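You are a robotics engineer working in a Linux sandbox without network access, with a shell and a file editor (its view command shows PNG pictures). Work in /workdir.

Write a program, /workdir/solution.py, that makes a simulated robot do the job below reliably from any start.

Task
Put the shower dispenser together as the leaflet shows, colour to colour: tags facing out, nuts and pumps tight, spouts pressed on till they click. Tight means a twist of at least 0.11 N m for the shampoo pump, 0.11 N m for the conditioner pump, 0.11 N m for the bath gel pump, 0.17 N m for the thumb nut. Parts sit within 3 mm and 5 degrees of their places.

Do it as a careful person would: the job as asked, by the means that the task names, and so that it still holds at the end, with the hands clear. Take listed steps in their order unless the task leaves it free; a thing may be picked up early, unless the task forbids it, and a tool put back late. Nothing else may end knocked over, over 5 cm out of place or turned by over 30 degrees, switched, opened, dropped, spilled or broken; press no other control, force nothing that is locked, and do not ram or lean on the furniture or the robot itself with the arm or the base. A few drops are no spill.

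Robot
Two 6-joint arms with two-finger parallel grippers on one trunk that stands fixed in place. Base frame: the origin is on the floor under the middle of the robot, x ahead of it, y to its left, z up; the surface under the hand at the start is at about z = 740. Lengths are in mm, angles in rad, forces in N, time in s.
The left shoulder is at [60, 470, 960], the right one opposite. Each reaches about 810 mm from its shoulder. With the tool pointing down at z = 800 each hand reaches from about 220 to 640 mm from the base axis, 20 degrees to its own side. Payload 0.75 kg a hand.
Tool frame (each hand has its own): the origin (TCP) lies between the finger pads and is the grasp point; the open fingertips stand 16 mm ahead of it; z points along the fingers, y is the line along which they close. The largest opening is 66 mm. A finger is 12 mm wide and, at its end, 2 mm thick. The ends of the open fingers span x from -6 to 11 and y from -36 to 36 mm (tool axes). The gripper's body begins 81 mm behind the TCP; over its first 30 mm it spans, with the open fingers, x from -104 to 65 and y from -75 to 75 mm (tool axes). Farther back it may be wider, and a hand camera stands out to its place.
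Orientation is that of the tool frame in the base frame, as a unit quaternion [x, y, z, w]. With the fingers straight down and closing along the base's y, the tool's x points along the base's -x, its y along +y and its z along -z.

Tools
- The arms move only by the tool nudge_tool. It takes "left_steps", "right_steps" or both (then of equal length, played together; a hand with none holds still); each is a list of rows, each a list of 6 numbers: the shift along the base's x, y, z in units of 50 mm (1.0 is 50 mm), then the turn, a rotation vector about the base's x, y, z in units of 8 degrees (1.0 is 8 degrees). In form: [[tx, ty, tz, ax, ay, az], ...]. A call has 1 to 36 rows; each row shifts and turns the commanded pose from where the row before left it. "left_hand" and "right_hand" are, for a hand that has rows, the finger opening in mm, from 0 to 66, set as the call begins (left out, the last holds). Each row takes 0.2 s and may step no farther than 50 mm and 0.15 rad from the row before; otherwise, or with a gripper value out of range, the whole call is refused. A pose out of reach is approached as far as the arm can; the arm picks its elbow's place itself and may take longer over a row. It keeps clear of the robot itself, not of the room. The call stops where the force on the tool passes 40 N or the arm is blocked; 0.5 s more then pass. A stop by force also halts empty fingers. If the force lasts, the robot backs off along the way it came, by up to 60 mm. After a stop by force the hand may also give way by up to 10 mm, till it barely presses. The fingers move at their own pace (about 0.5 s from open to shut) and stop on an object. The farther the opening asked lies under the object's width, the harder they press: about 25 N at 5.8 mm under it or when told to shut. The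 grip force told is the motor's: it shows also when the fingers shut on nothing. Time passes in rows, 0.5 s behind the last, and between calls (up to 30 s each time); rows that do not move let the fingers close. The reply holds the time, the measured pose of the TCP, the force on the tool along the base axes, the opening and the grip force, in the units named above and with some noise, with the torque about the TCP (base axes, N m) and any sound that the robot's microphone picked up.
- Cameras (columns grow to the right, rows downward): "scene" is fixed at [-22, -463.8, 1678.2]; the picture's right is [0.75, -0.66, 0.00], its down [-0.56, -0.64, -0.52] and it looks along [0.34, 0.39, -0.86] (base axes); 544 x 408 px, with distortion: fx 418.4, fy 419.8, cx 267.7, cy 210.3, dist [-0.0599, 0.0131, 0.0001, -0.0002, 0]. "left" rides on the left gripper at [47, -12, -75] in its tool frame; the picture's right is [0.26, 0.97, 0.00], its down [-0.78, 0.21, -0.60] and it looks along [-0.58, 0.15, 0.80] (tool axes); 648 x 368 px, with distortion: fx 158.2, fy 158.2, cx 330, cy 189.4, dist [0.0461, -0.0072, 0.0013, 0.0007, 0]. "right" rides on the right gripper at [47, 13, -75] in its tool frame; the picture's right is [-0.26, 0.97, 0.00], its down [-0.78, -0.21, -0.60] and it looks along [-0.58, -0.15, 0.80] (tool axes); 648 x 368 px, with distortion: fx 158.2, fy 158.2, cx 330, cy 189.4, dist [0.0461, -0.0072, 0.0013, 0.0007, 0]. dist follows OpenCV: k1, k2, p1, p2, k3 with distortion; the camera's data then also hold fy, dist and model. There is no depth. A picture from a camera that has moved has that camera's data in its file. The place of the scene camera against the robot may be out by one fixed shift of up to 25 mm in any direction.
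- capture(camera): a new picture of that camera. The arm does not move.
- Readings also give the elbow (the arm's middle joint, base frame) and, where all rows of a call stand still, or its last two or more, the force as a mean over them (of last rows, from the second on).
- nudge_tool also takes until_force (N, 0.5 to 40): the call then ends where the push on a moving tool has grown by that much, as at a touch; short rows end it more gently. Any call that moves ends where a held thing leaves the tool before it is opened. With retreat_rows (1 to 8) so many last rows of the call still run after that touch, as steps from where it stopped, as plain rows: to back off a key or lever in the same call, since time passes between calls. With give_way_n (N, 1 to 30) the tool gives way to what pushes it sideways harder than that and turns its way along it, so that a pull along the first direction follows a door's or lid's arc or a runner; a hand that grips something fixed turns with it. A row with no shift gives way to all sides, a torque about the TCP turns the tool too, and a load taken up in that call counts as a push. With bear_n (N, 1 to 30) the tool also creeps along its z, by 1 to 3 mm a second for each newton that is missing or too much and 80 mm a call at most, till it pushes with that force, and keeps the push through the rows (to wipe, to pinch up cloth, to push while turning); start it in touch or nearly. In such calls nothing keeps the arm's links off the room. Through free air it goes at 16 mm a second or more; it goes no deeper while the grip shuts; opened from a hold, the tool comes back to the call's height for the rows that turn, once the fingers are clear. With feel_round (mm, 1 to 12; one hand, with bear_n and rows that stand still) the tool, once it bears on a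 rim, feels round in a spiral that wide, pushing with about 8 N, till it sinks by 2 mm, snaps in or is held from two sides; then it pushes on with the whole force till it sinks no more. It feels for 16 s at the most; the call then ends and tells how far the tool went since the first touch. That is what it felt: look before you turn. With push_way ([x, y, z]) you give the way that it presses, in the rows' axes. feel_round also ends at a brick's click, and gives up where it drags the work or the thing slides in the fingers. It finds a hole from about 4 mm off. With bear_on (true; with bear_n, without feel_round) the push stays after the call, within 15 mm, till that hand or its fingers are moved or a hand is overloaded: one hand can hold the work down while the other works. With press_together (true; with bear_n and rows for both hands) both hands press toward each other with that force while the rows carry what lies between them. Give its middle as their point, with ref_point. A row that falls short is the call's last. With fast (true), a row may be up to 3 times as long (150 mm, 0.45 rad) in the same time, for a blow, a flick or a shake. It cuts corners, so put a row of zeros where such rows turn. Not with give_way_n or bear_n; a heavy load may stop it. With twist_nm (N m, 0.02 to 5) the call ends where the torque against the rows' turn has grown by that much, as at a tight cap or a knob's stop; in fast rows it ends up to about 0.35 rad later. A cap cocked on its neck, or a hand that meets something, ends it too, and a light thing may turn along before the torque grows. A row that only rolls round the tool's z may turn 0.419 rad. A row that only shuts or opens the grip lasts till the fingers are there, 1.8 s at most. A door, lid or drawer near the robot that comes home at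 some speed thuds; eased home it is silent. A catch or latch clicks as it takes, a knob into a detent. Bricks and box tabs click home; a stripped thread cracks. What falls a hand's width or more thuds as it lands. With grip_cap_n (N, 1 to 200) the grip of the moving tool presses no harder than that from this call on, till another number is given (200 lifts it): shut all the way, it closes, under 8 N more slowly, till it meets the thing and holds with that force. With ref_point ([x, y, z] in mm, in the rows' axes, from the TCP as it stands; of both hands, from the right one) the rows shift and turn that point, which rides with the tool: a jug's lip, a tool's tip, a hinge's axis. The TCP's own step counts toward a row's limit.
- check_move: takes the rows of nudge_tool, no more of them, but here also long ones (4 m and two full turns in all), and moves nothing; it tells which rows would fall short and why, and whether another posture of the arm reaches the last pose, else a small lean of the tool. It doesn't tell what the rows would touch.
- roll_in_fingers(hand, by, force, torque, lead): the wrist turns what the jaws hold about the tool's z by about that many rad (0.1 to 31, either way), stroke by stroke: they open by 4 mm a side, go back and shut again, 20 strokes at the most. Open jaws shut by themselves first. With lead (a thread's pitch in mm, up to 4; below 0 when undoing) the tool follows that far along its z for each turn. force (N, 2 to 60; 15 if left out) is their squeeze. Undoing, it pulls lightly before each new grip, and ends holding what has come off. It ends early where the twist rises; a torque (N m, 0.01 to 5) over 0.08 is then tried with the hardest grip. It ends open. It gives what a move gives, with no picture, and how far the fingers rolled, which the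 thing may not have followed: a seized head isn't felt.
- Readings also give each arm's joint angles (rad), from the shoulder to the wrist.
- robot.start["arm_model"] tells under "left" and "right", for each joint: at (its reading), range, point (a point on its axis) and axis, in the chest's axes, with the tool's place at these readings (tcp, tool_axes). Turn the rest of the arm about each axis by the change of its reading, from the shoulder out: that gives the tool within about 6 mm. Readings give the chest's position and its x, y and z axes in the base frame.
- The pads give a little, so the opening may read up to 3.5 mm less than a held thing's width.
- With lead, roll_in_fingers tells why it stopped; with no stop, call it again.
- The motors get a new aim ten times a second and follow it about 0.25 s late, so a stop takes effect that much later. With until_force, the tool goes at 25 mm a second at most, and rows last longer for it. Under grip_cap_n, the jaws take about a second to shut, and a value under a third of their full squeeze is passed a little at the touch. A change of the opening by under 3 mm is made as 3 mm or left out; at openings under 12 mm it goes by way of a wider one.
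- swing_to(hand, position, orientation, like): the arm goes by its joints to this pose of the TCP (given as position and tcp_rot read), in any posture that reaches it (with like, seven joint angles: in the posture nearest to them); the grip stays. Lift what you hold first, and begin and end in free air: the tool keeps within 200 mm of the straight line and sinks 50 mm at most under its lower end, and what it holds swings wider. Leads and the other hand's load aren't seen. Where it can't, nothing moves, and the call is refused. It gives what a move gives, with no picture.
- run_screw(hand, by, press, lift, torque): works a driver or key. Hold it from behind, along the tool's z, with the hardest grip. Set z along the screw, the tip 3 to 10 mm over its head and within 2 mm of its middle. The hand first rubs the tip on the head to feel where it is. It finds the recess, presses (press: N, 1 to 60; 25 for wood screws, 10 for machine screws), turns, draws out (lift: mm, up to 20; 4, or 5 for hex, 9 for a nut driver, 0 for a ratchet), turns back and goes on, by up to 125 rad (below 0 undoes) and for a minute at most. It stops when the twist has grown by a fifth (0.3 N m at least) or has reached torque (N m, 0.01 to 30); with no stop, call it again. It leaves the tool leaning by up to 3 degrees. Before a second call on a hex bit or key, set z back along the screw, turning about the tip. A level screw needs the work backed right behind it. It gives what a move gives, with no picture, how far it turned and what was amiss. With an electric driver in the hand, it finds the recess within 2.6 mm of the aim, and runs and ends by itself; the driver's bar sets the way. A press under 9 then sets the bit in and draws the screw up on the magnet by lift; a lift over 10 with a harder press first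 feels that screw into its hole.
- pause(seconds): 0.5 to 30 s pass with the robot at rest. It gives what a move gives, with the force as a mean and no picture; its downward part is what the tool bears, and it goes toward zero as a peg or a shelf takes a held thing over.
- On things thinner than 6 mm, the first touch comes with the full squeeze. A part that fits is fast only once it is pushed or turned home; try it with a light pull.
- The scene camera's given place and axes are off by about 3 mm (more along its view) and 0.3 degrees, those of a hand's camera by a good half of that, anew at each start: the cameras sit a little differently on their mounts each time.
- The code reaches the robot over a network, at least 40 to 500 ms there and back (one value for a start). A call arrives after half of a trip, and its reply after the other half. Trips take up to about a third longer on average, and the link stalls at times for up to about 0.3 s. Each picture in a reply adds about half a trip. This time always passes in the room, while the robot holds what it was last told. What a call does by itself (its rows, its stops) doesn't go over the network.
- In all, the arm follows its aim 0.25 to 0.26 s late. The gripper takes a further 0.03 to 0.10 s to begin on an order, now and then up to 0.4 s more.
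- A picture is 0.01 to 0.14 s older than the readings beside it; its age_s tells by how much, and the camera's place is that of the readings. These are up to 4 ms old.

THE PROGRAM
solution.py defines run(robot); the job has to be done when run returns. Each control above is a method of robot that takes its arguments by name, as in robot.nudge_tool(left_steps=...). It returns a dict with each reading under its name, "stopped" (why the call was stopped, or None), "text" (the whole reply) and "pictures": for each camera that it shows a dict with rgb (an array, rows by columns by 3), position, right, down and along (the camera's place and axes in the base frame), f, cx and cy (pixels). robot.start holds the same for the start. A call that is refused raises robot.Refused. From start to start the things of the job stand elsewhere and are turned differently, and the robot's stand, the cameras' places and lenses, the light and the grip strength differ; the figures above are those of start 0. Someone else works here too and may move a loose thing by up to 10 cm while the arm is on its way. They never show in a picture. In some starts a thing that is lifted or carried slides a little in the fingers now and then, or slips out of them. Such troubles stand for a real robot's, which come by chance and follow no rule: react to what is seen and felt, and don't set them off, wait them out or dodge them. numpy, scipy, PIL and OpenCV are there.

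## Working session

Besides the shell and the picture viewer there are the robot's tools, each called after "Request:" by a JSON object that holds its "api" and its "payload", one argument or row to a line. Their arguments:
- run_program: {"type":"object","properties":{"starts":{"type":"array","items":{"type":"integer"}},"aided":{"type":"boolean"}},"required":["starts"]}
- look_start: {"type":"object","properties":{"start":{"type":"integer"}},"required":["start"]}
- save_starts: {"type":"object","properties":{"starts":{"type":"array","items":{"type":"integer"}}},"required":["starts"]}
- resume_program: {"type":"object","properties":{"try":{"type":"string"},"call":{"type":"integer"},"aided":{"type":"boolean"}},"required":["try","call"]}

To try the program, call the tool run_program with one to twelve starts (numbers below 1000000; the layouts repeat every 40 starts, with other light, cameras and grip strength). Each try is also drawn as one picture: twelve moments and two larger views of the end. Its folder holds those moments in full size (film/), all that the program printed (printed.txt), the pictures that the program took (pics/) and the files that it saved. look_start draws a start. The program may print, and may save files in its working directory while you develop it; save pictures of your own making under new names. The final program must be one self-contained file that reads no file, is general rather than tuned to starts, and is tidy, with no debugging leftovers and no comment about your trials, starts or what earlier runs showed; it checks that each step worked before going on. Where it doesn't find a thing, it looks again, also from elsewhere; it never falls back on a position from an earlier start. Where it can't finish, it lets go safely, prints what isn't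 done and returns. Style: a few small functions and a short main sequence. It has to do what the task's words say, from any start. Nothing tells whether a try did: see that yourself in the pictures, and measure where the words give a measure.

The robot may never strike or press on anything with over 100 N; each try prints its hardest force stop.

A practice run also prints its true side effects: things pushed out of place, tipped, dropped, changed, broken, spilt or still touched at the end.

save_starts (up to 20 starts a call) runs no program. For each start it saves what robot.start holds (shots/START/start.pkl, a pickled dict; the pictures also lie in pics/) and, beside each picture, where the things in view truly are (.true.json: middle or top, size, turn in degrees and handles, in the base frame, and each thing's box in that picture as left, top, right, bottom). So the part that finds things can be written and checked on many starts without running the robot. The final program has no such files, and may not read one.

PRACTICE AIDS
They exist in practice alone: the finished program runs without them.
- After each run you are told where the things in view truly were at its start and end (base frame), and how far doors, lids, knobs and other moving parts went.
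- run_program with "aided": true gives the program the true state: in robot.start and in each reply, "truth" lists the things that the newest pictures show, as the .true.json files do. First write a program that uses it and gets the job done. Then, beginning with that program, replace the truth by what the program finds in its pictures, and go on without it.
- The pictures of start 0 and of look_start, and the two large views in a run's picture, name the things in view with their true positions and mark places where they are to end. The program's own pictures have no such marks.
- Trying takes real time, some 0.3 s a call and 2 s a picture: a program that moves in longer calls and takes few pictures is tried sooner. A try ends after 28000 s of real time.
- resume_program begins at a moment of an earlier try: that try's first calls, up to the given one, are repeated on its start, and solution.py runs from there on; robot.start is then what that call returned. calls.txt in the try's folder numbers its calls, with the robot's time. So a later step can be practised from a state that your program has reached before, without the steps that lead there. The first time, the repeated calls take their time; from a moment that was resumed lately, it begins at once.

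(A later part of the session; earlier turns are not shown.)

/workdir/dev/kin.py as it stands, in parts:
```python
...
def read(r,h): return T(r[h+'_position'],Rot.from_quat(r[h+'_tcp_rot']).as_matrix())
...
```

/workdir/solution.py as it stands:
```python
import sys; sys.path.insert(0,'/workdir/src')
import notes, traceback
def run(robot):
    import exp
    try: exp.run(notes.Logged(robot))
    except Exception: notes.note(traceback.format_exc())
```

```bash
cd /workdir/src; cat e_plan.py
```

```text
from d_arm import *  # DEV

# ---------------------------------------------------------------- keeping clear

GRIPPER_BLOCKS = ((-19, 19, -75.5, 75.5, -99, -78), (-36, 19, -21, 21, -135, -88), (-112, -60, -25, 25, -136, -94),
                  (-60, -36, -12, 12, -135, -114), (19, 66, -28, 28, -94, -69), (-32, 32, -32, 32, -200, -135))
ROBOT_BASE = (-300, 168, -650, 650, 0, 833, 0)
BASE_MARGIN = 11.0
PARKED_HAND = {"left": (120, 390, 390, 600, 1070, 1400, 0), "right": (120, 390, -600, -390, 1070, 1400, 0)}


def skin(corners, step=9.0):
    """Points all over the hull of some corners."""
    points = []
    for a, b, c in corners[ConvexHull(corners).simplices]:
        n = int(max(norm(a - b), norm(b - c), norm(c - a)) / step) + 1
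        points += [a + (b - a) * i / n + (c - a) * j / n for i in range(n + 1) for j in range(n + 1 - i)]
    points = np.r_[corners, points]
    return points[np.unique((points / step * 1.3).round(), axis=0, return_index=True)[1]]


@lru_cache(None)
def gripper_skin(opening):
    wedge = np.r_[box(-4, 9, 0, 2.5, 16, 16), box(26, 26, 6, 29, -43, -56), box(-29, -29, 6, 29, -50, -58), box(-19, 19, 7, 28, -76, -76)]
    pair = [skin((wedge + [0, opening / 2, 0]) * [1, s, 1], 6.0) for s in (-1, 1)]
    return np.vstack(pair + [skin(box(*block), 12.0) for block in GRIPPER_BLOCKS])


def in_reach(arm, tool):
    return norm(tool[:3, 3] - tool[:3, 2] * HAND - SHOULDER[arm.side]) < UPPER + FOREARM


def leaning(tool):
    return 1.2 * np.arccos(min(1, -tool[2, 2]))


class Room:
    """What a hand has to keep off: the robot itself, and some things, each at a pose."""

    def __init__(self, poses):
        placed = [(np.eye(4), s) for s in (*PARKED_HAND.values(), ROBOT_BASE)]
        placed += [(pose, s) for thing, pose in poses.items() for s in thing.solids]
        solids = np.array([s for _, s in placed], float)
        self.half, self.grown = (solids[:, 1:6:2] - solids[:, 0:6:2]) / 2, solids[:, 6]
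        self.into = np.array([inv(pose @ shift(*c)) for (pose, _), c in zip(placed, solids[:, 0:6:2] + self.half)])
        self.strains = {}

    def distances(self, points, which):
        into = self.into[which]
        out = np.maximum(abs(into[:, :3, :3] @ points.T + into[:, :3, 3:]) - self.half[which][:, :, None], 0) ** 2
        return np.sqrt(np.maximum(np.sqrt(out[:, 0] + out[:, 1]) - self.grown[which][:, None], 0) ** 2 + out[:, 2])

    def distance(self, points, side="left", cap=40.0):
        """How far each point is from the nearest solid, as far as one arm is concerned."""
        near = self.distances(points[::max(1, len(points) // 50)], slice(None)).min(1) < cap + 30
        near[list(PARKED_HAND).index(side)] = False
        return self.distances(points, near).min(0, initial=cap)

    def clearance(self, arm, q, opening, load=None):
        """How far the hand, the forearm and a load (points in the tool's frame) stay from everything.

        The fingertips count as farther off than they are, since they are meant to come close.
        """
        f = arm.calibration.trunk(arm.side) @ frames(arm.side, q + arm.calibration.bend(arm.side, q))
        hand = gripper_skin(2 * round(opening / 2))
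        points = apply(f[6], hand)
        if points[:, 0].min() < ROBOT_BASE[1] + 50:
            over = np.maximum(apply(forward(arm.side, q), hand)[:, ::2] - ROBOT_BASE[1::4], 0)
            if norm(over, axis=1).min() < BASE_MARGIN:
                return 0.0
        free = np.minimum(self.distance(points, arm.side, 30), points[:, 2] - TABLE)
        least = (free * np.interp(hand[:, 2], [-20, 5], [1, 5])).min()
        least = min(least, self.distance(np.linspace(f[2, :3, 3], f[3, :3, 3], 10), arm.side, 68).min() - 38)
        if load is not None:
            points = apply(f[6], load)
            least = min(least, self.distance(points, arm.side).min(), points[:, 2].min() - TABLE)
        return least

    def strain(self, arm, tool, opening, way):
        """What speaks against coming to a tool pose from `way` off; infinite where it cannot be done."""
        if not in_reach(arm, tool):
            return np.inf
        key = (arm.side, opening, (np.r_[tool.ravel(), way].round(2) + 0.0).tobytes())
        if key not in self.strains:
            self.strains[key], path, free = np.inf, [], np.inf
            for offset in (0 * way, way / 2, way, -8 * UP):
                path.append(arm.joints(shift(*offset) @ tool, 0.1))
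                if path[-1] is None or abs(path[-1] - path[0]).max() > 1.0:
                    return np.inf
            for q in path[:3]:
                free = min(free, self.clearance(arm, q, opening))
                if free < 2.5:
                    return np.inf
            _, _, elbow, _, wrist, _ = np.min(path, 0)
            self.strains[key] = (12 / free + 6 * max(0, 0.65 - elbow) + 6 * max(0, 0.6 - wrist)
                                 + 0.15 * abs(path[0][[3, 5]]).sum() + leaning(tool))
        return self.strains[key]


def load_points(thing, pose):
    return apply(pose, thing.model.points[::max(1, len(thing.model.points) // 250)])


def home(arm):
    out = np.sign(SHOULDER[arm.side][1])
    return inverse(arm.side, shift(270, 500 * out, 1090) @ tool_down(0.15 * out))


def ways_out(arm, q):
    """Stops that lead from a pose up into free air, if need be sideways first, each way with its length."""
    yield 0, [q]
    for aside, angle, height in [(0, 0, height) for height in (45, 100, 170, 250)] + list(product((70, 130), range(0, 360, 45), [200])):
        tool = shift(*apply(turn(2, angle * DEG), (aside, 0, 0))) @ forward(arm.side, q)
        wrist = tool[:3, 3] - tool[:3, 2] * HAND - SHOULDER[arm.side] + height * UP
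        inward = min(0, np.sqrt(max(598 ** 2 - wrist[2] ** 2, 150 ** 2)) - norm(wrist[:2])) * unit(wrist[:2])
        stops = [inverse(arm.side, pose) for pose in [tool] * (aside > 0) + [shift(*inward, height) @ tool]]
        if all(stop is not None and abs(stop - q).max() < 1.8 for stop in stops):
            yield height + 2 * aside, [q] + [np.clip(stop, JOINT_LOW + 0.03, JOINT_HIGH - 0.03) for stop in stops]


def route(room, arm, start, goal, opening, thing=None, in_hand=None):
    """Joint readings, one a row, that lead clear of everything from start to goal; None if none do."""
    load = None if thing is None else load_points(thing, in_hand)
    ends = [(forward(arm.side, q)[:3, 3], room.clearance(arm, q, opening, load)) for q in (start, goal)]
    upright = isinstance(thing, Refill) and max(tilt_of(forward(arm.side, q) @ in_hand) for q in (start, goal)) + 0.25

    @lru_cache(None)
    def leg(a, b, straight):
        rows, since = [], 0.0
        for q in arm.sweep(np.array(a), np.array(b), 10.5, straight) or [None]:
            if q is None or upright and tilt_of(forward(arm.side, q) @ in_hand) > upright:
                return None if straight else leg(a, b, True)
            at, free = forward(arm.side, q)[:3, 3], room.clearance(arm, q, opening, load)
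            if free < min(18, *(0.7 * own + 0.06 * norm(at - end) - 1 for end, own in ends)):
                return None
            since += 10.5
            if since >= min(42, 1.6 * free):
                rows, since = rows + [q], 0.0
        return rows + [np.array(b)] * (since > 0)

    def through(stops):
        legs = [(tuple(a), tuple(b), False) for a, b in zip(stops, stops[1:])]
        return sum((leg(*key) for key in legs), []) if all(leg(*key) is not None for key in legs) else None

    outs = islice((way for way in ways_out(arm, start) if through(way[1]) is not None), 5)
    ins = islice((way for way in ways_out(arm, goal) if through(way[1][::-1]) is not None), 5)
    ways = [(up + down + 700 * len(middle), out + middle + into[::-1]) for (up, out), (down, into), middle in product(outs, ins, ([], [home(arm)]))]
    return next(filter(None, (through(stops) for _, stops in sorted(ways, key=itemgetter(0)))), None)


# ---------------------------------------------------------------- choosing hand and grip

Hold = namedtuple("Hold", "cost arm grip width pose way then", defaults=[None] * 3)
SET_DOWN = 4.0
WIDE, NARROW = 16, 10


def way_up(thing, pose, grip, ledges=()):
    """The rise from a grip that takes the fingers clear of the thing, and the thing clear of its ledges."""
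    return UP * max(thing.top(pose) - pose[2] @ grip[:, 3] + 45, max(ledges, default=0) + 20)


def ranked(room, holds, spare):
    """Those of some holds that an open hand can come to, each with its strain added, the cheapest first."""
    queue = [(hold.cost + leaning(hold.pose @ hold.grip) + 0.4, False, k) for k, hold in enumerate(holds)]
    heapify(queue)
    while queue:
        cost, final, k = heappop(queue)
        hold = holds[k]
        if final:
            yield hold._replace(cost=cost)
        else:
            strain = room.strain(hold.arm, hold.pose @ hold.grip, min(66, hold.width + spare), hold.way)
            if strain < np.inf:
                heappush(queue, (hold.cost + strain, True, k))


def all_holds(arms, thing):
    return [Hold(cost, arm, grip, width) for (cost, grip, width), arm in product(thing.grips, arms)]


def takes(room, holds, thing, pose):
    """Those of the holds by which a thing can be taken from a pose, from above or along the fingers.

    A grip is made a little shallower where the fingertips would meet what the thing lies on.
    """
    pose = shift(z=max(0, TABLE - min(pose[2, 3], apply(pose, thing.model.corners)[:, 2].min()))) @ pose
    options = []
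    for hold, askew in product(holds, (0, *thing.askew)):
        tool = pose @ hold.grip @ PADS @ turn(0, askew * DEG) @ inv(PADS)
        if tool[2, 2] < -0.5 and in_reach(hold.arm, tool):
            half = min(66, hold.width + WIDE) / 2 + 2.5
            tips = apply(tool, box(-4, 9, -half, half, 16, 16)[::2]) + np.arange(7)[:, None, None] * UP
            free = np.minimum(room.distance(tips.reshape(-1, 3), cap=2).reshape(7, 4), tips[:, :, 2] - TABLE).min(1)
            for rise in np.flatnonzero(free > 0.9)[:1]:
                grip = inv(pose) @ shift(z=rise) @ pose @ hold.grip
                first = Hold(hold.cost + rise ** 2 / 16 + abs(askew) / 4, hold.arm, grip, hold.width, shift(z=rise) @ tool @ inv(grip), way_up(thing, pose, grip))
                options += [first] + [first._replace(cost=first.cost + 2, way=10 * UP - 55 * tool[:3, 2])] * int(tool[2, 2] > -0.95)
    return ranked(room, options, WIDE)


def puts(room, holds, thing, goal, ledges=()):
    """Those of the holds by which a thing can be put down at a goal, or in a pose that looks the same."""
    goals, ways = [goal @ spin for spin in thing.alike], [way_up(thing, goal, hold.grip, ledges) for hold in holds]
    return ranked(room, [Hold(*hold[:4], pose, way, hold) for hold, way in zip(holds, ways) for pose in goals
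                         if pose[2] @ hold.grip[:, 2] < 0.1], NARROW)


def free_spots(room, thing):
    """Poses just above the bare table with room around them, those that both hands reach easily first."""
    rest = min(thing.rests, key=lambda rest: rest[2, 3])
    rest = shift(*-apply(rest, thing.model.centre)[:2]) @ rest
    yaws = np.arange(0, 2 * np.pi / (len(thing.alike) if rest[2, 2] > 0.9 else 1), np.pi / 4)
    spots = []
    for x, y, yaw in product(range(250, 581, 35), range(-455, 456, 35), yaws):
        pose = on_table(x, y, yaw, SET_DOWN) @ rest
        points = load_points(thing, pose)[::10]
        free = room.distance(np.r_[points, points + 70 * UP], cap=60).min()
        if free > 18:
            spots.append((np.hypot(x - 60, abs(y) + 470) - 3 * free, pose))
    return [pose for _, pose in sorted(spots, key=itemgetter(0))]


def set_downs(room, holds, thing, onward=None):
    """Ways to set a thing down on the table; with `onward`, so that one of those holds can take it again."""
    found = []
    for k, spot in enumerate(free_spots(room, thing) if holds else []):
        for more in [0] if onward is None else [hold.cost for hold in islice(takes(room, onward, thing, shift(z=-SET_DOWN) @ spot), 1)]:
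            found += [put._replace(cost=put.cost + more + 3) for put in islice(puts(room, holds, thing, spot), 1)]
        if k > 60 and len(found) > 15:
            break
    return sorted(found, key=itemgetter(0))[:6]


def transfers(room, arms, holds, thing, goal):
    """Ways to bring a held thing to a goal, or else to a spot where it can be gripped anew, the best first."""
    found = list(islice(puts(room, holds, thing, goal, thing.ledges), 6))
    if not found or found[0].cost > 11:
        usual = [hold for hold in all_holds(arms, thing) if hold.cost <= 2 and (thing.rests[0] @ hold.grip)[2, 2] < -0.6]
        onward = [put for hold in usual for put in islice(puts(room, [hold], thing, goal, thing.ledges), 1)]
        found += set_downs(room, holds[:12] * bool(onward), thing, onward)
    return sorted(found, key=itemgetter(0))


def best_stroke(room, arms, thing, place):
    """How to turn a part on its thread with the least ado: (worth, arm, grip, first angle, last angle)."""
    height, width = thing.hold
    angles, best = np.arange(-24, 25) * 15 * DEG, (0,)
    for lean, arm in product(range(0, 61, 6), arms):
        grip = shift(z=height + 3 * ramp(lean, 0, 30)) @ tool_down(0, lean * DEG) @ shift(z=-PADS[2, 3])
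        low, last = None, None
        for angle in angles if best[0] < (6 if lean < 12 else 3.2) / (1 + lean / 40) else ():
            tool = place @ turn(2, angle) @ grip
            q = arm.joints(tool) if room.strain(arm, tool, width + NARROW, 30 * UP) < 8 else None
            low = angle if q is None or last is None or abs(q - last).max() > 0.6 else max(low, angle - 5.5)
            last = q
            best = max(best, ((angle - low) / (1 + lean / 40), arm, grip, angle, low), key=itemgetter(0))
    return best


# ---------------------------------------------------------------- making room


def hardship(arms, steps, poses, holder, part):
    """How awkward it will be to take a part and fit it, with the holder and the other things at these poses."""
    before = sum(steps[:[part in step for step in steps].index(True)], [])
    room = Room({**{thing: pose for thing, pose in poses.items() if thing.place is None},
                 **{thing: poses[holder] @ thing.place for thing in before}})
    holds, goal = all_holds(arms, part), poses[holder] @ part.place
    costs = [next(takes(room, holds, part, poses[part]), [30])[0]] if part in poses else []
    if part.thread:
        costs.append(3 + 1.5 / (best_stroke(room, arms, part, goal)[0] + 0.05))
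    else:
        costs.append(next(puts(room, holds, part, goal, part.ledges), [30])[0])
    return sum(max(0, cost - 3.5) for cost in costs)


def dragged(pose, point, pull):
    """Where the holder ends when it is dragged by one of its points."""
    for _ in range(8):
        x, y, _ = pose[:3, :3] @ point
        spin = (x * pull[1] - y * pull[0]) / 8 / (x * x + y * y + 140 ** 2)
        pose = moved(pose, [pull[0] / 8 + spin * y, pull[1] / 8 - spin * x, 0, 0, 0, spin])
    return pose


def best_pull(arms, steps, poses, holder):
    """A hold on the holder and a pull that make the job much easier; None if there is no need or no way."""
    now = {part: hardship(arms, steps, poses, holder, part) for part in sum(steps, [])}
    least, best = sum(now.values()) - 4, None
    note('hardship', {p.name: round(c) for p, c in now.items() if c > 0.5})  # DEV
    others, pose = Room({thing: pose for thing, pose in poses.items() if thing is not holder}), poses[holder]
    outline = skin(box(-145, 145, -55, 55, 2, 8))
    room, free = Room(poses), min(12, others.distance(apply(pose, outline)).min())
    holds = {round(hold.grip[0, 3] / 100): hold for hold in list(takes(room, all_holds(arms, holder), holder, pose))[::-1]}
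    for length, angle, hold in product((45, 25, 75), range(0, 360, 30), holds.values()):
        pull = apply(turn(2, angle * DEG), (length, 0, 0))
        way = [dragged(pose, hold.grip[:3, 3], pull * share) for share in (0.5, 1)]
        total, then = length / 50, {**poses, holder: way[1]}
        if total < least and all(others.distance(apply(at, outline)).min() >= free for at in way):
            total += (hold.cost + Room(then).strain(hold.arm, way[1] @ hold.grip, hold.width + NARROW, hold.way)) / 4
            for part in sorted(now, key=now.get, reverse=True):
                total += hardship(arms, steps, then, holder, part) if total < least else 0
            if total < least:
                least, best = total, (hold, way[1])
    return best
```

```bash
cd /workdir/src; cat f_bench.py g_job.py
```

```text
from e_plan import *  # DEV

# ---------------------------------------------------------------- what is where

PRODUCT = {"green": "shampoo", "pink": "conditioner", "yellow": "bath gel"}
MIDDLE_OF_TABLE = (180, 750, -400, 400)
HOLDER_VIEWS = ((50, 15, 0, 0), (30, 10, 55, 0), (90, 30, 45, 45), (70, 30, 0, 0), (30, 10, -55, 0), (90, 30, -45, -45))
TABLE_VIEWS = ((270, 130), (420, 130), (560, 150), (570, 450), (420, 450), (260, 450))


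class Bench:
    """The two arms and all that is known of the things on the table."""

    def __init__(self, robot):
        def three(kind, y, z):
            return [kind(f"{PRODUCT[colour]} {kind.__name__.lower()}", shift(x, y, z), colour) for colour, x in BAY.items()]
        self.robot, self.calibration = robot, Calibration()
        self.arms = [Arm(robot, side, self.calibration) for side in SHOULDER]
        self.holder, self.plate, self.plate_rest = Holder("holder"), Plate("lock plate", shift(0, ROW, 121.5)), PlateRest("plate rest")
        tags, refills, pumps, spouts = three(Tag, CLIP, 8), three(Refill, ROW, 8), three(Pump, ROW, 132), three(Spout, ROW, 158)
        nuts = [Nut("thumb nut", shift(x, ROW, 127.5)) for x in (-POST, POST)]
        self.steps = [tags, refills, [self.plate], nuts, pumps, spouts]
        self.things = [self.holder, Leaflet("leaflet"), Roll("roll"), PumpStand("pump stand"), self.plate, self.plate_rest,
                       TagStand("tag stand"), *refills, *pumps, *spouts, *tags, *nuts]

    def known(self, but=None):
        """The things whose poses are known; those that sit on the holder go with it."""
        for thing in self.things:
            if thing.seat is not None:
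                thing.pose = self.calibration.holder() @ thing.seat
        return [thing for thing in self.things if thing.pose is not None and thing is not but]

    def room(self, but=None):
        return Room({thing: thing.pose for thing in self.known(but)})

    def view(self, picture, but=None):
        """A picture as a view of the base frame, with all that may hide a thing in it."""
        frame = inv(self.calibration.camera(picture))
        return picture, frame, picture.screens + [(thing.model, frame @ thing.pose) for thing in self.known(but)]


def travel(bench, arm, q, opening=None):
    """Take an arm, with what it holds, to some joint readings; the other arm makes way first."""
    for other in bench.arms:
        if other is not arm:
            park(bench, other)
    path = None if q is None else route(bench.room(), arm, arm.q, q, opening or arm.opening, arm.held, arm.in_hand)
    if path is None:
        raise Trouble(f"the {arm.side} arm finds no clear way")
    arm.parked = False
    arm.follow(path, opening=opening)


def park(bench, arm):
    if not arm.parked:
        path = route(bench.room(), arm, arm.q, home(arm), arm.opening, arm.held, arm.in_hand)
        if path is None:
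            raise Trouble(f"the {arm.side} arm finds no clear way back")
        arm.follow(path)
        arm.parked = True


def bearing(arm, point):
    return np.arctan2(*(point[:2] - SHOULDER[arm.side][:2])[::-1])


def look_from(bench, arm, spot, yaw, lean=0, aside=0.0, opening=14):
    """A picture from a spot, the hand leaning as far as it has to: a list of one, or of none if it cannot get there."""
    room = bench.room()
    for lean in range(lean, 66, 8):
        tool = shift(*spot) @ tool_down(yaw, lean * DEG, bearing(arm, spot) + aside)
        if room.strain(arm, tool, opening, -10 * UP) < 4.5:
            travel(bench, arm, arm.joints(tool), opening)
            return [arm.look()]
    return []


def fit_holder(bench, view, guesses, reaches=(10, 8, 6, 4, 3, 2)):
    """The holder's pose in the camera's frame, from the best of some guesses in the base frame."""
    picture, frame, screens = view
    fits = [Fit([(picture, np.eye(4), screens)], bench.holder.model, frame @ guess, [10] * 3 + [0.06] * 3, reaches) for guess in guesses]
    return max(fits, key=Fit.worth)


def sight_holder(bench, picture, camera):
    """Find the holder anywhere in one picture."""
    found = Finder([picture], [camera], MIDDLE_OF_TABLE).scan(bench.holder, np.eye(4), 2)
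    guesses = [pose @ spin @ shift(y=y) for (_, pose), spin, y in product(found, spins(2), (-12, 0, 12))]
    fit = fit_holder(bench, (picture, inv(camera), None), guesses)
    note('sight holder', fit.share, fit.count, six_of(camera @ fit.pose) / UNITS)  # DEV
    if fit.share < 0.5 or fit.count < 80:
        return False
    bench.calibration.loosen_holder(30, camera @ fit.pose)
    bench.holder.seat = np.eye(4)
    return True


def watch_holder(bench, picture, off=0.0):
    """Refine the calibration by a picture of the holder, which may show up to twice `off` mm from where it should."""
    calibration = bench.calibration
    guesses = [calibration.holder() @ shift(x, y) for x, y in {(0, 0), (off, 0), (-off, 0), (0, off), (0, -off)}]
    fit = fit_holder(bench, bench.view(picture, bench.holder), guesses, (10, 8) * (off > 0) + (6, 4, 3, 2))
    if fit.share < 0.55 or fit.count < 80:
        note('holder unseen', fit.share, fit.count, fit.shown)  # DEV
        return False
    calibration.loosen_joints(picture.arm.side)
    calibration.learn(lambda x: inv(calibration.camera(picture, x)) @ calibration.holder(x), fit)
    return True


def watch_fingers(bench, picture):
    """Refine the camera's place on the hand by how it shows the fingers."""
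    def expected(x=None):
        return inv(bench.calibration.mount(picture.arm, x))
    model = picture.screens[0][0]
    bench.calibration.learn(expected, Fit([(picture, np.eye(4), [])], model, expected(), [1.5] * 3 + [0.003] * 3, (10, 6, 4, 3, 2)))
    picture.screens = [(model, expected())]


def calibrate(bench, arm, first):
    """Look at the holder from several sides, to learn where the hand truly is."""
    good = 0
    for back, lean, yaw, aside in HOLDER_VIEWS * 2:
        centre = bench.calibration.holder()[:3, 3]
        way = bearing(arm, centre)
        spot = centre + apply(turn(2, way + aside * DEG), (-back, 0, 200))
        for picture in look_from(bench, arm, spot, way + yaw * DEG, lean, aside * DEG, 66 if good % 3 else 30):
            watch_fingers(bench, picture)
            if good or not first or sight_holder(bench, picture, bench.calibration.camera(picture)):
                good += watch_holder(bench, picture, 13 * (good < 3))
            first = True
        if good == len(HOLDER_VIEWS):
            return
    if good < 3:
        raise Trouble(f"the {arm.side} camera does not show the holder")


def table_views(bench, arm):
    out = np.sign(SHOULDER[arm.side][1])
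    for x, y in TABLE_VIEWS:
        yield from look_from(bench, arm, np.array([x, y * out, 980]), -15 * DEG * out)


def find_holder(bench):
    picture = Picture(bench.robot.capture(camera="scene")["pictures"]["scene"])
    if not sight_holder(bench, picture, picture.given):
        if not any(sight_holder(bench, view, view.given) for arm in bench.arms for view in table_views(bench, arm)):
            raise Trouble("the holder is not to be seen")


def find_things(bench, pictures, things, area=WHOLE_TABLE):
    """Look for some things in pictures: first the plain cases, lying the usual way, then the others."""
    finder = Finder(pictures, [bench.calibration.camera(picture) for picture in pictures], area)
    for thing in bench.known():
        finder.rule_out(thing)
    for (least, ways), thing in product(((0.62, 1), (0.44, None)), things):
        if thing.pose is None:
            thing.pose = finder.find(thing, thing.rests[:ways], bench.known(), least)
            if thing.pose is not None:
                note('found', thing.name, finder.last, six_of(thing.pose) / UNITS)  # DEV
                finder.rule_out(thing)


def take_stock(bench):
    """Look over the whole table for everything that is not on the holder."""
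    pictures = [picture for arm in bench.arms[::-1] for picture in table_views(bench, arm)]
    loose = [thing for thing in bench.things if thing.seat is None and thing is not bench.plate_rest]
    for thing in loose:
        thing.pose = thing.pose if isinstance(thing, Fixture) else None
    find_things(bench, pictures, loose)


def get_bearings(bench):
    for arm in bench.arms:
        park(bench, arm)
    find_holder(bench)
    for arm in bench.arms:
        calibrate(bench, arm, arm is bench.arms[0])
    take_stock(bench)
    if bench.plate.pose is not None:
        bench.plate_rest.pose = bench.plate.pose @ inv(Plate.rests[0])
    for tag in bench.steps[0]:  # DEV
        if tag.pose is not None and tag.pose[0, 1] < 0: tag.pose = tag.pose @ turn(2, np.pi)  # DEV
from f_bench import *  # DEV
from notes import compare, checkpoint  # DEV

# ---------------------------------------------------------------- close looks


def around(pose, reach):
    x, y = pose[:2, 3]
    return x - reach, x + reach, y - reach, y + reach


def locate(bench, picture, thing):
    """Bring the pose of a loose thing up to date from a close picture; it becomes None if the thing is gone."""
    view, old = bench.view(picture, thing), thing.pose
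    fits = [fit_on_table([view], thing, old, 5)]
    if fits[0].share < 0.75:
        found = Finder([picture], [inv(view[1])], around(old, 24)).scan(thing, shift(*-old[:2, 3], -TABLE) @ old, 3)
        fits += [fit_on_table([view], thing, pose, 5) for _, pose in found]
    fit = max(fits, key=Fit.worth)
    note('locate', thing.name, fit.share, fit.count, gap(old, fit.pose) / UNITS, compare(bench, thing, fit.pose))  # DEV
    thing.last_seen, thing.pose = old, thing.turned_like(fit.pose, old) if fit.share > 0.5 else None
    if thing.pose is None:
        find_things(bench, [picture], [thing], around(old, 130))


def search(bench, thing):
    """Look for a thing round where it was last seen, then all over the table, then from lower down."""
    def look_round(spot, reach):
        arm = min(bench.arms, key=lambda arm: norm(spot[:3, 3] - SHOULDER[arm.side]))
        way, pictures = bearing(arm, spot[:, 3]), []
        for aside in (0, 0.8, -0.8):
            if thing.pose is None:
                eye = np.r_[spot[:2, 3], TABLE] + apply(turn(2, way + aside), (-60, 0, 175))
                pictures += look_from(bench, arm, eye, way + aside)
                find_things(bench, pictures, [thing] * (len(pictures) > 1), around(spot, reach))
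    if thing.last_seen is not None:
        look_round(thing.last_seen, 170)
    if thing.pose is None:
        take_stock(bench)
    for x, y in product((300, 550), (-400, -150, 150, 400)):
        look_round(on_table(x, y, 0), 170)
    if thing.pose is None:
        raise Trouble(f"the {thing.name} is not to be seen")


def study_grip(bench, arm):
    """Measure how the held thing sits in the fingers; gives the picture."""
    picture, thing = arm.look(), arm.held
    view = [(picture, inv(bench.calibration.mount(arm)), None)]
    fit = Fit(view, thing.model, arm.in_hand, [1.2, 0.4, 1.0, 0.015, 0.03, 0.015], about=PADS)
    if fit.share < 0.75:
        down = -arm.tool()[2, :3]
        guesses = [shift(*down * slid) @ PADS @ turn(1, swung) @ inv(PADS) @ arm.in_hand for slid, swung in product((0, 6), (0, 0.2, -0.2))]
        loose = max((Fit(view, thing.model, guess, [4, 0.6, 4, 0.04, 0.2, 0.06], (10, 7, 4, 3, 2), PADS) for guess in guesses), key=Fit.worth)
        fit = loose if loose.worth() > fit.worth() + 0.12 else fit
    note('in hand', thing.name, fit.share, fit.count, six_of(inv(PADS) @ fit.pose @ inv(arm.in_hand) @ PADS) / UNITS)  # DEV
    if fit.share > 0.45:
        arm.in_hand = thing.turned_like(fit.pose, arm.in_hand)
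    picture.screens.append((thing.model, view[0][1] @ arm.in_hand))
    return picture


def check_seat(bench, arm, part):
    """Make sure by a picture that a part sits where it has been put."""
    picture = arm.look()
    watch_holder(bench, picture)
    view = bench.view(picture, part)
    fit = Fit([view], part.model, part.pose, [2, 2, 3, 0.03, 0.03, 0.1], (8, 6, 4, 3, 2))
    miss = six_of(inv(part.pose) @ part.turned_like(fit.pose, part.pose))
    note('seat', part.name, fit.share, fit.count, miss / UNITS, compare(bench, part, part.pose))  # DEV


# ---------------------------------------------------------------- handling


def above(hold):
    return hold.arm.joints(shift(*hold.way) @ hold.pose @ hold.grip)


def choose(bench, thing, plan):
    """The first of the ways to move a thing, as plan(room, holds) gives them, for which the arm finds its routes."""
    room = bench.room(thing)
    holds = [Hold(0, arm, inv(arm.in_hand), arm.opening + 1.5) for arm in bench.arms if arm.held is thing]
    for put in plan(room, holds or list(takes(room, all_holds(bench.arms, thing), thing, thing.pose))):
        arm, start = put.arm, put.arm.q if holds else above(put.then)
        if route(room, arm, start, above(put), put.width, thing, inv(put.grip)):
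            if holds or route(bench.room(), arm, arm.q, start, min(66, put.width + WIDE)):
                note('chose', thing.name, arm.side, put.cost, put.width, put.pose[:3, 3], leaning(put.pose @ put.grip) / 1.2 / DEG)  # DEV
                return put
    raise OutOfReach(f"no hand can move the {thing.name}")


def approach(bench, thing, plan):
    """Bring a hand over a thing till a close picture shows it there; gives how to take it and where to put it."""
    for _ in range(5):
        if thing.pose is None:
            search(bench, thing)
        put = choose(bench, thing, plan)
        travel(bench, put.arm, above(put.then), min(66, put.width + WIDE))
        locate(bench, put.arm.look(), thing)
        for hold in takes(bench.room(thing), [put.then], thing, thing.pose) if thing.pose is not None else ():
            if norm(gap(hold.pose @ hold.grip, put.then.pose @ put.grip) * [1, 1, 1, 50, 50, 50]) < 12:
                return hold, put
    raise Trouble(f"the {thing.name} does not stay where it is seen")


def grasp(hold):
    arm, tool = hold.arm, hold.pose @ hold.grip
    arm.go(shift(*hold.way * 0.7) @ tool)
    arm.go(shift(*unit(hold.way) * 3) @ tool, 15)
    arm.settle(tool, 1.0)
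    arm.jaws(0)
    note('grasp', hold.width, arm.opening, arm.grip, six_of(inv(tool) @ arm.tool()) / UNITS)  # DEV
    if not max(0.8, hold.width - 4.5) < arm.opening < hold.width + 3:
        raise Trouble("the fingers did not shut as they should")


def pick_up(bench, thing, hold):
    arm = hold.arm
    grasp(hold)
    x, _, z = (inv(arm.tool()) @ hold.pose @ hold.grip)[:3, 3]
    arm.hold(thing, shift(x, 0, z) @ inv(hold.grip))
    thing.pose = None
    arm.go(shift(z=6) @ arm.tool(), free=False)
    arm.go(shift(*hold.way) @ hold.pose @ hold.grip, 15)
    study_grip(bench, arm)


def height_over(arm, tool):
    return (arm.tool() @ PADS - tool @ PADS)[2, 3]


def pass_ledge(arm, tool, ledge):
    """Lower the held part past a ledge, feeling round for the opening if it catches; gives the aim that fits."""
    arm.go(shift(z=ledge + 6) @ tool, 15)
    arm.settle(shift(z=ledge + 5) @ tool, 0.6, 6)
    low = shift(z=ledge - 8) @ tool
    arm.go(low, 4, free=False)
    for radius in (1.5, 2.5, 3.5, 5, 6.5, None):
        note('ledge', ledge, radius, gap(tool, arm.tool()) / UNITS)  # DEV
        if height_over(arm, tool) < ledge - 2.8:
            return shift(*gap(tool, arm.tool())[:2] * (radius != 1.5)) @ tool
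        if radius:
            arm.stir(low, radius)
    raise Trouble(f"the {arm.held.name} does not go in")


def press_home(arm, tool):
    for depth in (9, 15, 22, 30):
        if "snap" not in arm.sounds:
            arm.go(shift(z=-depth) @ tool, 3, free=False)
            note('press', depth, gap(tool, arm.tool()) / UNITS, arm.reply[arm.side + '_wrist_force'], arm.sounds)  # DEV
    if "snap" not in arm.sounds:
        raise Trouble(f"the {arm.held.name} does not click")


def release(arm):
    thing, rise = arm.held, way_up(arm.held, arm.tool() @ arm.in_hand, inv(arm.in_hand))
    thing.pose = arm.tool() @ arm.in_hand
    arm.hold(None)
    arm.jaws(min(66, arm.opening + 1.5 + NARROW))
    arm.go(shift(*rise) @ arm.tool(), 15)


def put_in(bench, arm, goal):
    """Put the held part on the holder and let go of it once it is down."""
    part, seat = arm.held, inv(bench.calibration.holder()) @ goal
    travel(bench, arm, arm.joints(shift(*way_up(part, goal, inv(arm.in_hand), part.ledges)) @ goal @ inv(arm.in_hand)))
    bench.calibration.loosen_holder(0.3)
    watch_holder(bench, study_grip(bench, arm))
    note('hover', compare(bench, part, arm.tool() @ arm.in_hand))  # DEV
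    tool, arm.sounds = bench.calibration.holder() @ seat @ inv(arm.in_hand), ""
    for ledge in part.ledges:
        tool = pass_ledge(arm, tool, ledge)
    arm.go(shift(z=-4) @ tool, 4, free=False)
    note('down', gap(tool, arm.tool()) / UNITS)  # DEV
    if height_over(arm, tool) > 3:
        arm.stir(shift(z=-6) @ tool, 2)
    if isinstance(part, Spout):
        press_home(arm, tool)
    if height_over(arm, tool) > 3.5:
        raise Trouble(f"the {part.name} does not go down")
    part.seat = seat
    release(arm)


def put_down(bench, arm, spot):
    """Set the held thing down on the table."""
    tool = shift(z=-SET_DOWN) @ spot @ inv(arm.in_hand)
    travel(bench, arm, arm.joints(shift(*way_up(arm.held, spot, inv(arm.in_hand))) @ tool))
    arm.go(shift(z=7) @ tool, 15)
    arm.settle(shift(z=6) @ tool, 1.0)
    arm.go(shift(z=-4) @ tool, 4, free=False)
    note('set down', gap(tool, arm.tool()) / UNITS)  # DEV
    release(arm)


def stroke(arm, axis, grip, first, last, part, slowly):
    """Grip a part anew and turn it till the twist has grown; gives the angle and whether it has."""
    end, step = (max(last, first - 0.9), 0.04) if slowly else (last, 0.14)
    arm.swing(axis, grip, arm.angle_round(axis, grip, first, last), first, 0.4)
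    arm.settle(axis @ turn(2, first) @ grip, 1.5)
    arm.jaws(0)
    if abs(arm.opening + 1 - part.hold[1]) > 3.5:
        raise Trouble(f"the {part.name} is not between the fingers")
    try:
        arm.swing(shift(z=-1.5) @ axis, grip, first, end, step, part.pitch, twist_nm=part.twists[slowly])
    except Stopped:
        if "twist" not in arm.reply["stopped"] and "torque" not in arm.reply["stopped"]:
            raise
    turned, tight = first - arm.angle_round(axis, grip, first, last), bool(arm.reply["stopped"])
    note('stroke', turned, tight, arm.opening, gap(axis @ turn(2, first - turned) @ grip, arm.tool())[:5] / UNITS[:5], arm.reply[arm.side + '_moment'])  # DEV
    arm.jaws(part.hold[1] + NARROW)
    return turned, tight


def screw_tight(bench, part):
    """Run a part down its thread, then tighten it slowly till it twice refuses to turn."""
    worth, *choice = best_stroke(bench.room(part), bench.arms, part, bench.calibration.holder() @ part.place)
    if not worth:
        raise OutOfReach(f"no hand can turn the {part.name}")
    arm, grip, first, last = choice
    note('screw', arm.side, leaning(grip) / 1.2 / DEG, first - last)  # DEV
    travel(bench, arm, arm.joints(shift(z=40) @ bench.calibration.holder() @ part.place @ turn(2, first) @ grip), part.hold[1] + NARROW)
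    check_seat(bench, arm, part)
    axis, stops = bench.calibration.holder() @ part.place, 0
    arm.go(axis @ turn(2, first) @ grip, 12)
    angle, whole = 0.0, 2 * np.pi * part.thread / part.pitch
    while stops < 3:
        turned, tight = stroke(arm, axis, grip, first, last, part, stops > 0)
        angle, stops = angle + max(turned, 0.1), stops + 1 if tight else 0
        if angle > 1.5 * whole + 8:
            raise Trouble(f"the {part.name} does not get tight")
    note('screwed', angle / 2 / np.pi)  # DEV
    part.seat = part.place
    arm.go(shift(z=45) @ arm.tool(), 15)
    return arm


def bring(bench, part):
    """Take a part to its place on the holder, if need be by way of the table."""
    def goal():
        return bench.calibration.holder() @ part.place @ shift(z=part.thread)

    def plan(room, holds):
        return transfers(room, bench.arms, holds, part, goal())

    for _ in range(4):
        if any(arm.held is part for arm in bench.arms):
            put = choose(bench, part, plan)
        else:
            hold, put = approach(bench, part, plan)
            pick_up(bench, part, hold)
        if norm(gap(put.pose, goal())[:3]) < 1:
            put_in(bench, put.arm, put.pose)
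            return put.arm
        put_down(bench, put.arm, put.pose)
    raise Trouble(f"the {part.name} cannot be brought to its place")


def back_off(bench):
    """After a trouble: note what has left the fingers, and take the working hand up."""
    for arm in bench.arms:
        if not arm.parked:
            if arm.held is not None and arm.opening < max(0.8, arm.held_width - 8):
                arm.held.last_seen = arm.tool()
                arm.hold(None)
            if arm.held is None:
                arm.jaws(min(66, arm.opening + NARROW))
            for _, stops in islice(ways_out(arm, arm.q), 1, 2):
                arm.follow(arm.sweep(*stops[:2], 10))


def install(bench, part):
    for attempts_left in range(2, -1, -1):
        try:
            arm = bring(bench, part) if part.seat is None else None
            arm = screw_tight(bench, part) if part.thread else arm
            check_seat(bench, arm, part)
            part.done = True
            return
        except Trouble as trouble:
            note('TROUBLE', trouble)  # DEV
            back_off(bench)
            if not attempts_left:
                raise


def next_part(bench, step):
    """Of a step's parts that are left, one that lies free and belongs farthest from the hand on its side."""
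    def urgency(part):
        if part.pose is None:
            return 0
        covered = bench.room(part).distance(load_points(part, shift(z=12) @ part.pose)).min() == 0
        shoulder = SHOULDER["left" if part.pose[1, 3] > 0 else "right"]
        return norm((bench.holder.pose @ part.place)[:3, 3] - shoulder) - 200 * covered
    return max((part for part in step if not part.done), key=urgency, default=None)


def assemble(bench):
    for step in bench.steps:
        while part := next_part(bench, step):
            checkpoint(bench, part)  # DEV
            install(bench, part)


def run(robot):
    bench = Bench(robot)
    try:
        get_bearings(bench)
        assemble(bench)
    except Trouble as trouble:
        print(f"Stopped: {trouble}. Not done:", ", ".join(part.name for step in bench.steps for part in step if not part.done))
    for arm in bench.arms:
        park(bench, arm)
```

```bash
cd /workdir/src; cp ../solution.py dev_wrapper.py; cat > build.py <<'E'
import re,sys,glob
out=[]
for f in sorted(glob.glob('/workdir/src/[a-h]_*.py')):
    out+= [l for l in open(f).read().split('\n') if not l.rstrip().endswith('# DEV')]+['']
s='\n'.join(out)
s=re.sub(r'\n{4,}','\n\n\n',s).rstrip()+'\n'
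open(sys.argv[1] if len(sys.argv)>1 else '/workdir/src/final.py','w').write(s)
compile(s,'x','exec');print(len(s.split('\n')),'lines')
E
python3 build.py; cat data.py t_plan.py show.py tp.sh; python3 -m pyflakes final.py 2>&1 | head; ls ../runs | tail -5; ls ../runs/033_start3 | head -30
```

```text
1708 lines
import sys; sys.path.insert(0,'/workdir/dev')
from e_plan import *
import notes,pickle
COL={'shampoo':'green','conditioner':'pink','bath gel':'yellow'}
OTHER={}
def tl(t): return t['things'] if isinstance(t,dict) else (t or [])
def true_pose(t):
    k=t['name'].split()[-1];o={'holder':shift(z=-69),'refill':shift(z=-69),'tag':shift(z=-17),'plate':shift(z=-3),'nut':shift(z=-6),'pump':shift(z=37),'spout':shift(0,13,-10),'stand':shift(z=-60)}[k]
    return shift(*t['centre'])@turn(2,t['yaw']*DEG)@turn(0,t['tilt']*DEG*(t['tilt']>20))@o
@lru_cache(None)
def true_model(name):
    k=name.split()[-1];c=COL.get(name[:-len(k)-1]);f=globals()[k+'_shape'];return Model(f(c) if c else f(),2.5 if k=='holder' else 1.2)
class FakeArm:
    def __init__(s,side,cal): s.side=side;s.calibration=cal
def jq(side,r): return np.delete(r[side+"_joint angles"],2)*([1]*6 if side=="right" else [-1,1,1,-1,1,-1])
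def load(run,start,upto=None):
    S=notes.pics(notes.load(run,start))[:upto];cal=Calibration();arms={s:FakeArm(s,cal) for s in('left','right')};P=[];T={}
    for s in S:
        p=Picture(notes.pic(s));p.cam=s['cam'];p.r=s['r'];P.append(p);p.truth=tl(s['truth'])
        for t in p.truth:
            if t['name'].split()[-1] in('holder','refill','tag','plate','nut','pump','spout'): T[(t['name'],*t['centre'])]=t
            elif t['name'] not in OTHER: OTHER[t['name']]=t
    for side,a in arms.items():
        m=[inv(forward(side,jq(side,p.r)))@p.given for p in P if p.cam==side]
        if m: a.mount=moved(m[0],np.median([gap(m[0],x) for x in m],0))
    for p in P:
        if p.cam!='scene':
            p.arm=arms[p.cam];p.q=inverse(p.cam,p.given@inv(p.arm.mount));p.opening=p.r[p.cam+'_gripper_width'];p.screens=[(fingers(round(p.opening)),inv(p.arm.mount))]
    return P,list(T.values()),cal,arms
def calibrated(run,start):
    P,T,cal,arms=load(run,start);import os;f=f'/workdir/view/cal_{run}_{start}.npy'
    if os.path.exists(f): cal.x=np.load(f)
    else:
        H=true_pose([t for t in T if 'holder' in t['name']][0]);cal.loosen_holder(.5,H)
        for side,a in arms.items():
            ps=[p for p in P if p.cam==side]
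            for p in (ps[0],ps[5],ps[6],ps[7]):
                fit=Fit([(p,np.eye(4),[])],fingers(round(p.opening)),inv(cal.mount(a)),[1.5]*3+[.003]*3,(10,6,4,3,2));cal.learn(lambda x:inv(cal.mount(a,x)),fit)
            for k,p in enumerate(ps[6:]+ps[:6]):
                p.screens=[(fingers(round(p.opening)),inv(cal.mount(a)))];ex=lambda x:inv(cal.camera(p,x))@cal.holder(x);wide=k<3
                fit=max((Fit([(p,np.eye(4),None)],HOLDER,ex(None)@shift(dx,dy),[10,10,10,.06,.06,.06],(10,8,6,4,3,2) if wide else (6,4,3,2)) for dx,dy in ([(0,0),(12,0),(-12,0),(0,12),(0,-12)] if wide else [(0,0)])),key=lambda f:f.share)
                if fit.share>.55 and fit.count>100: cal.learn(ex,fit)
                else: note('bad',fit.share,fit.count)
        np.save(f,cal.x)
    for p in P:
        if p.cam!='scene': p.pose=cal.camera(p);p.screens=[(fingers(round(p.opening)),inv(cal.mount(p.arm)))]
        else: p.pose=p.given
    return P,T,cal,arms
STARTS=[31,18,1,9,23,26,29,34,38,14,20,22]
if __name__=='__main__':
    for s in STARTS:
        notes.STATE['f']=open(f'/tmp/cal{s}.txt','w');P,T,cal,arms=calibrated(30,s)
        for side in arms: x=cal.state(side);print(s,x[0]/DEG,x[1,1:5]/DEG,x[2]/UNITS,x[3]/UNITS)
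from data import *
import survey,time,os
NAME={v:k for k,v in COL.items()}
class PA(Arm):
    def __init__(s,side,cal): s.side=side;s.calibration=cal;s.q=home(s)
def parts():
    def three(K,y,z): return [K(NAME[c]+' '+K.__name__.lower(),shift(x,y,z),c) for c,x in BAY.items()]
    return [three(Tag,CLIP,8),three(Refill,ROW,8),[Plate('lock plate',shift(0,ROW,121.5))],[Nut('thumb nut',shift(x,ROW,127.5)) for x in(-POST,POST)],three(Pump,ROW,132),three(Spout,ROW,158)]
def layout(s):
    T=survey.things(s);steps=parts();P=sum(steps,[]);H=Holder('dispenser holder');th=[H,*P,PlateRest('rest'),TagStand('tag stand'),PumpStand('pump stand'),Leaflet('leaflet'),Roll('roll')]
    f=f'/workdir/view/found_{s}.pkl';F=pickle.load(open(f,'rb')) if os.path.exists(f) else []
    for t in th:
        c=[x for x in T if x['name']==t.name];g=[x for x in F if x[0]==t.name and x[1] is not None]
        if g and (isinstance(t,(Pump,Fixture)) or not c): t.pose=g[0][1]
        elif c:
            t.pose=true_pose(c[0]);T.remove(c[0])
            if isinstance(t,Pump): t.pose=shift(*c[0]['centre'])@turn(2,(c[0]['yaw']-90)*DEG)@turn(1,c[0]['tilt']*DEG)@shift(z=37)
    th[-5].pose=P[6].pose@shift(z=-12)
    return H,steps,th
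def RM(th,but=None): return Room({t:t.pose for t in th if t.pose is not None and t is not but})
if __name__=='__main__':
  notes.STATE['f']=open('/tmp/tp_notes'+sys.argv[1],'w')
  for s in map(int,sys.argv[1:]):
    H,steps,th=layout(s);cal=Calibration();arms=[PA(x,cal) for x in SHOULDER];out=[];t0=time.time();H0=H.pose;note('start',s)
    for k in range(3):
        b=best_pull(arms,steps,{t:t.pose for t in th if t.pose is not None},H)
        if b is None: break
        H.pose=b[1];g=gap(H0,H.pose)/UNITS;out.append(f'PULL({g[0]:.0f},{g[1]:.0f},{g[5]:.0f})')
    t1=time.time()
    for step in steps:
        side=SHOULDER['left' if isinstance(step[0],(Tag,Refill,Plate)) else 'right']
        for p in sorted(step,key=lambda p:-norm((H.pose@p.place)[:3,3]-side)):
            G=H.pose@p.place@shift(z=p.thread);o=type(p).__name__[:2]
            for k in range(3):
                if p.pose is None: o+='?';break
                room=RM(th,p);tk=list(takes(room,all_holds(arms,p),p,p.pose));m=None
                for c in transfers(room,arms,tk,p,G):
                    a=c.arm;q1=a.joints(shift(*c.then.way)@c.then.pose@c.grip);direct=norm((c.pose-G)[:3,3])<1;q2=a.joints(shift(*c.way)@c.pose@c.grip)
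                    if not route(RM(th),a,a.q,q1,min(66,c.width+WIDE)): o+='a'
                    elif not route(room,a,q1,q2,c.width,p,inv(c.grip)): o+='b'
                    else: m=c;break
                if m is None:
                    o+=f'!FAIL({p.name[:4]} {p.pose[0,3]:.0f},{p.pose[1,3]:.0f} takes {len(tk)} free {len(list(takes(RM([t for t in th if t.place is None]),all_holds(arms,p),p,p.pose)))} puts {len(list(islice(puts(room,all_holds(arms,p),p,G,p.ledges),3)))})';break
                o+=f"{a.side[0].upper()}{m.cost:.0f}";[setattr(x,'q',home(x)) for x in arms];a.q=q2;p.pose=m.pose
                if direct: break
                p.pose=shift(z=-SET_DOWN)@min((m.pose@x for x in p.alike),key=lambda x:x[2,0].round(3));o+='>'
            p.pose=H.pose@p.place
            if p.thread:
                b=best_stroke(RM(th,p),arms,p,p.pose);o+=f'[{180-tilt_of(b[2])/DEG:.0f}:{b[3]-b[4]:.1f}]'.replace('[0:5.5]','') if b[0] else '[FAIL]'
            out+=[o]*(len(o)>4)
    print(s,*out,round(t1-t0),round(time.time()-t1),flush=True)
import sys; sys.path.insert(0,'/workdir/dev')
from c_vision import *
from mont import mont
import notes
def draw(p,items,scale=2,gamma=.7,rgb=None):
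    im=cv2.resize((255*((p.rgb if rgb is None else rgb)[...,::-1]/255)**gamma).astype(np.uint8),None,fx=scale,fy=scale,interpolation=cv2.INTER_CUBIC)
    for it in items:
        model,M=it[:2];col=it[2] if len(it)>2 else (0,0,255)
        _,uv,_,_=visible_outline(p,model,M,it[3] if len(it)>3 else None)
        for u,v in (uv+.5)*scale: im[int(v),int(u)]=col
    return im
if __name__=='__main__':
    # show.py RUN[_START] cols scale ids
    a=sys.argv;rs=a[1].split('_');P=notes.pics(notes.load(*rs));ids=[int(i) for i in a[4:]]
    mont([(255*(notes.pic(P[i])['rgb'][...,::-1]/255)**.8).astype(np.uint8) for i in ids],int(a[2]),'/workdir/view/a.png',float(a[3]),True,[str(i) for i in ids])
export OMP_NUM_THREADS=1 OPENBLAS_NUM_THREADS=1
timeout 570 python3 t_plan.py $(seq 0 2 39) > /tmp/p0 2>&1 & timeout 570 python3 t_plan.py $(seq 1 2 39) > /tmp/p1 2>&1; wait; cat /tmp/p0 /tmp/p1 | sort -n > /tmp/p
python3 - <<'F'
import re
for l in open('/tmp/p'):
    f=re.findall(r'\S*FAIL(?:\(.*?\)|\])',l)
    if f or not l[0].isdigit(): print(l.split()[0],*f) if f else print(l.rstrip())
F
python3.13: No module named pyflakes
030_start38
030_start9
031_start22
032_start5
033_start3
calls.txt
ck_106.pkl
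ck_129.pkl
ck_160.pkl
ck_183.pkl
ck_205.pkl
ck_256.pkl
ck_332.pkl
ck_421.pkl
ck_484.pkl
ck_55.pkl
ck_551.pkl
ck_614.pkl
ck_651.pkl
ck_678.pkl
ck_82.pkl
film
film.png
log.pkl
notes.txt
pics
printed.txt
solution.py
```

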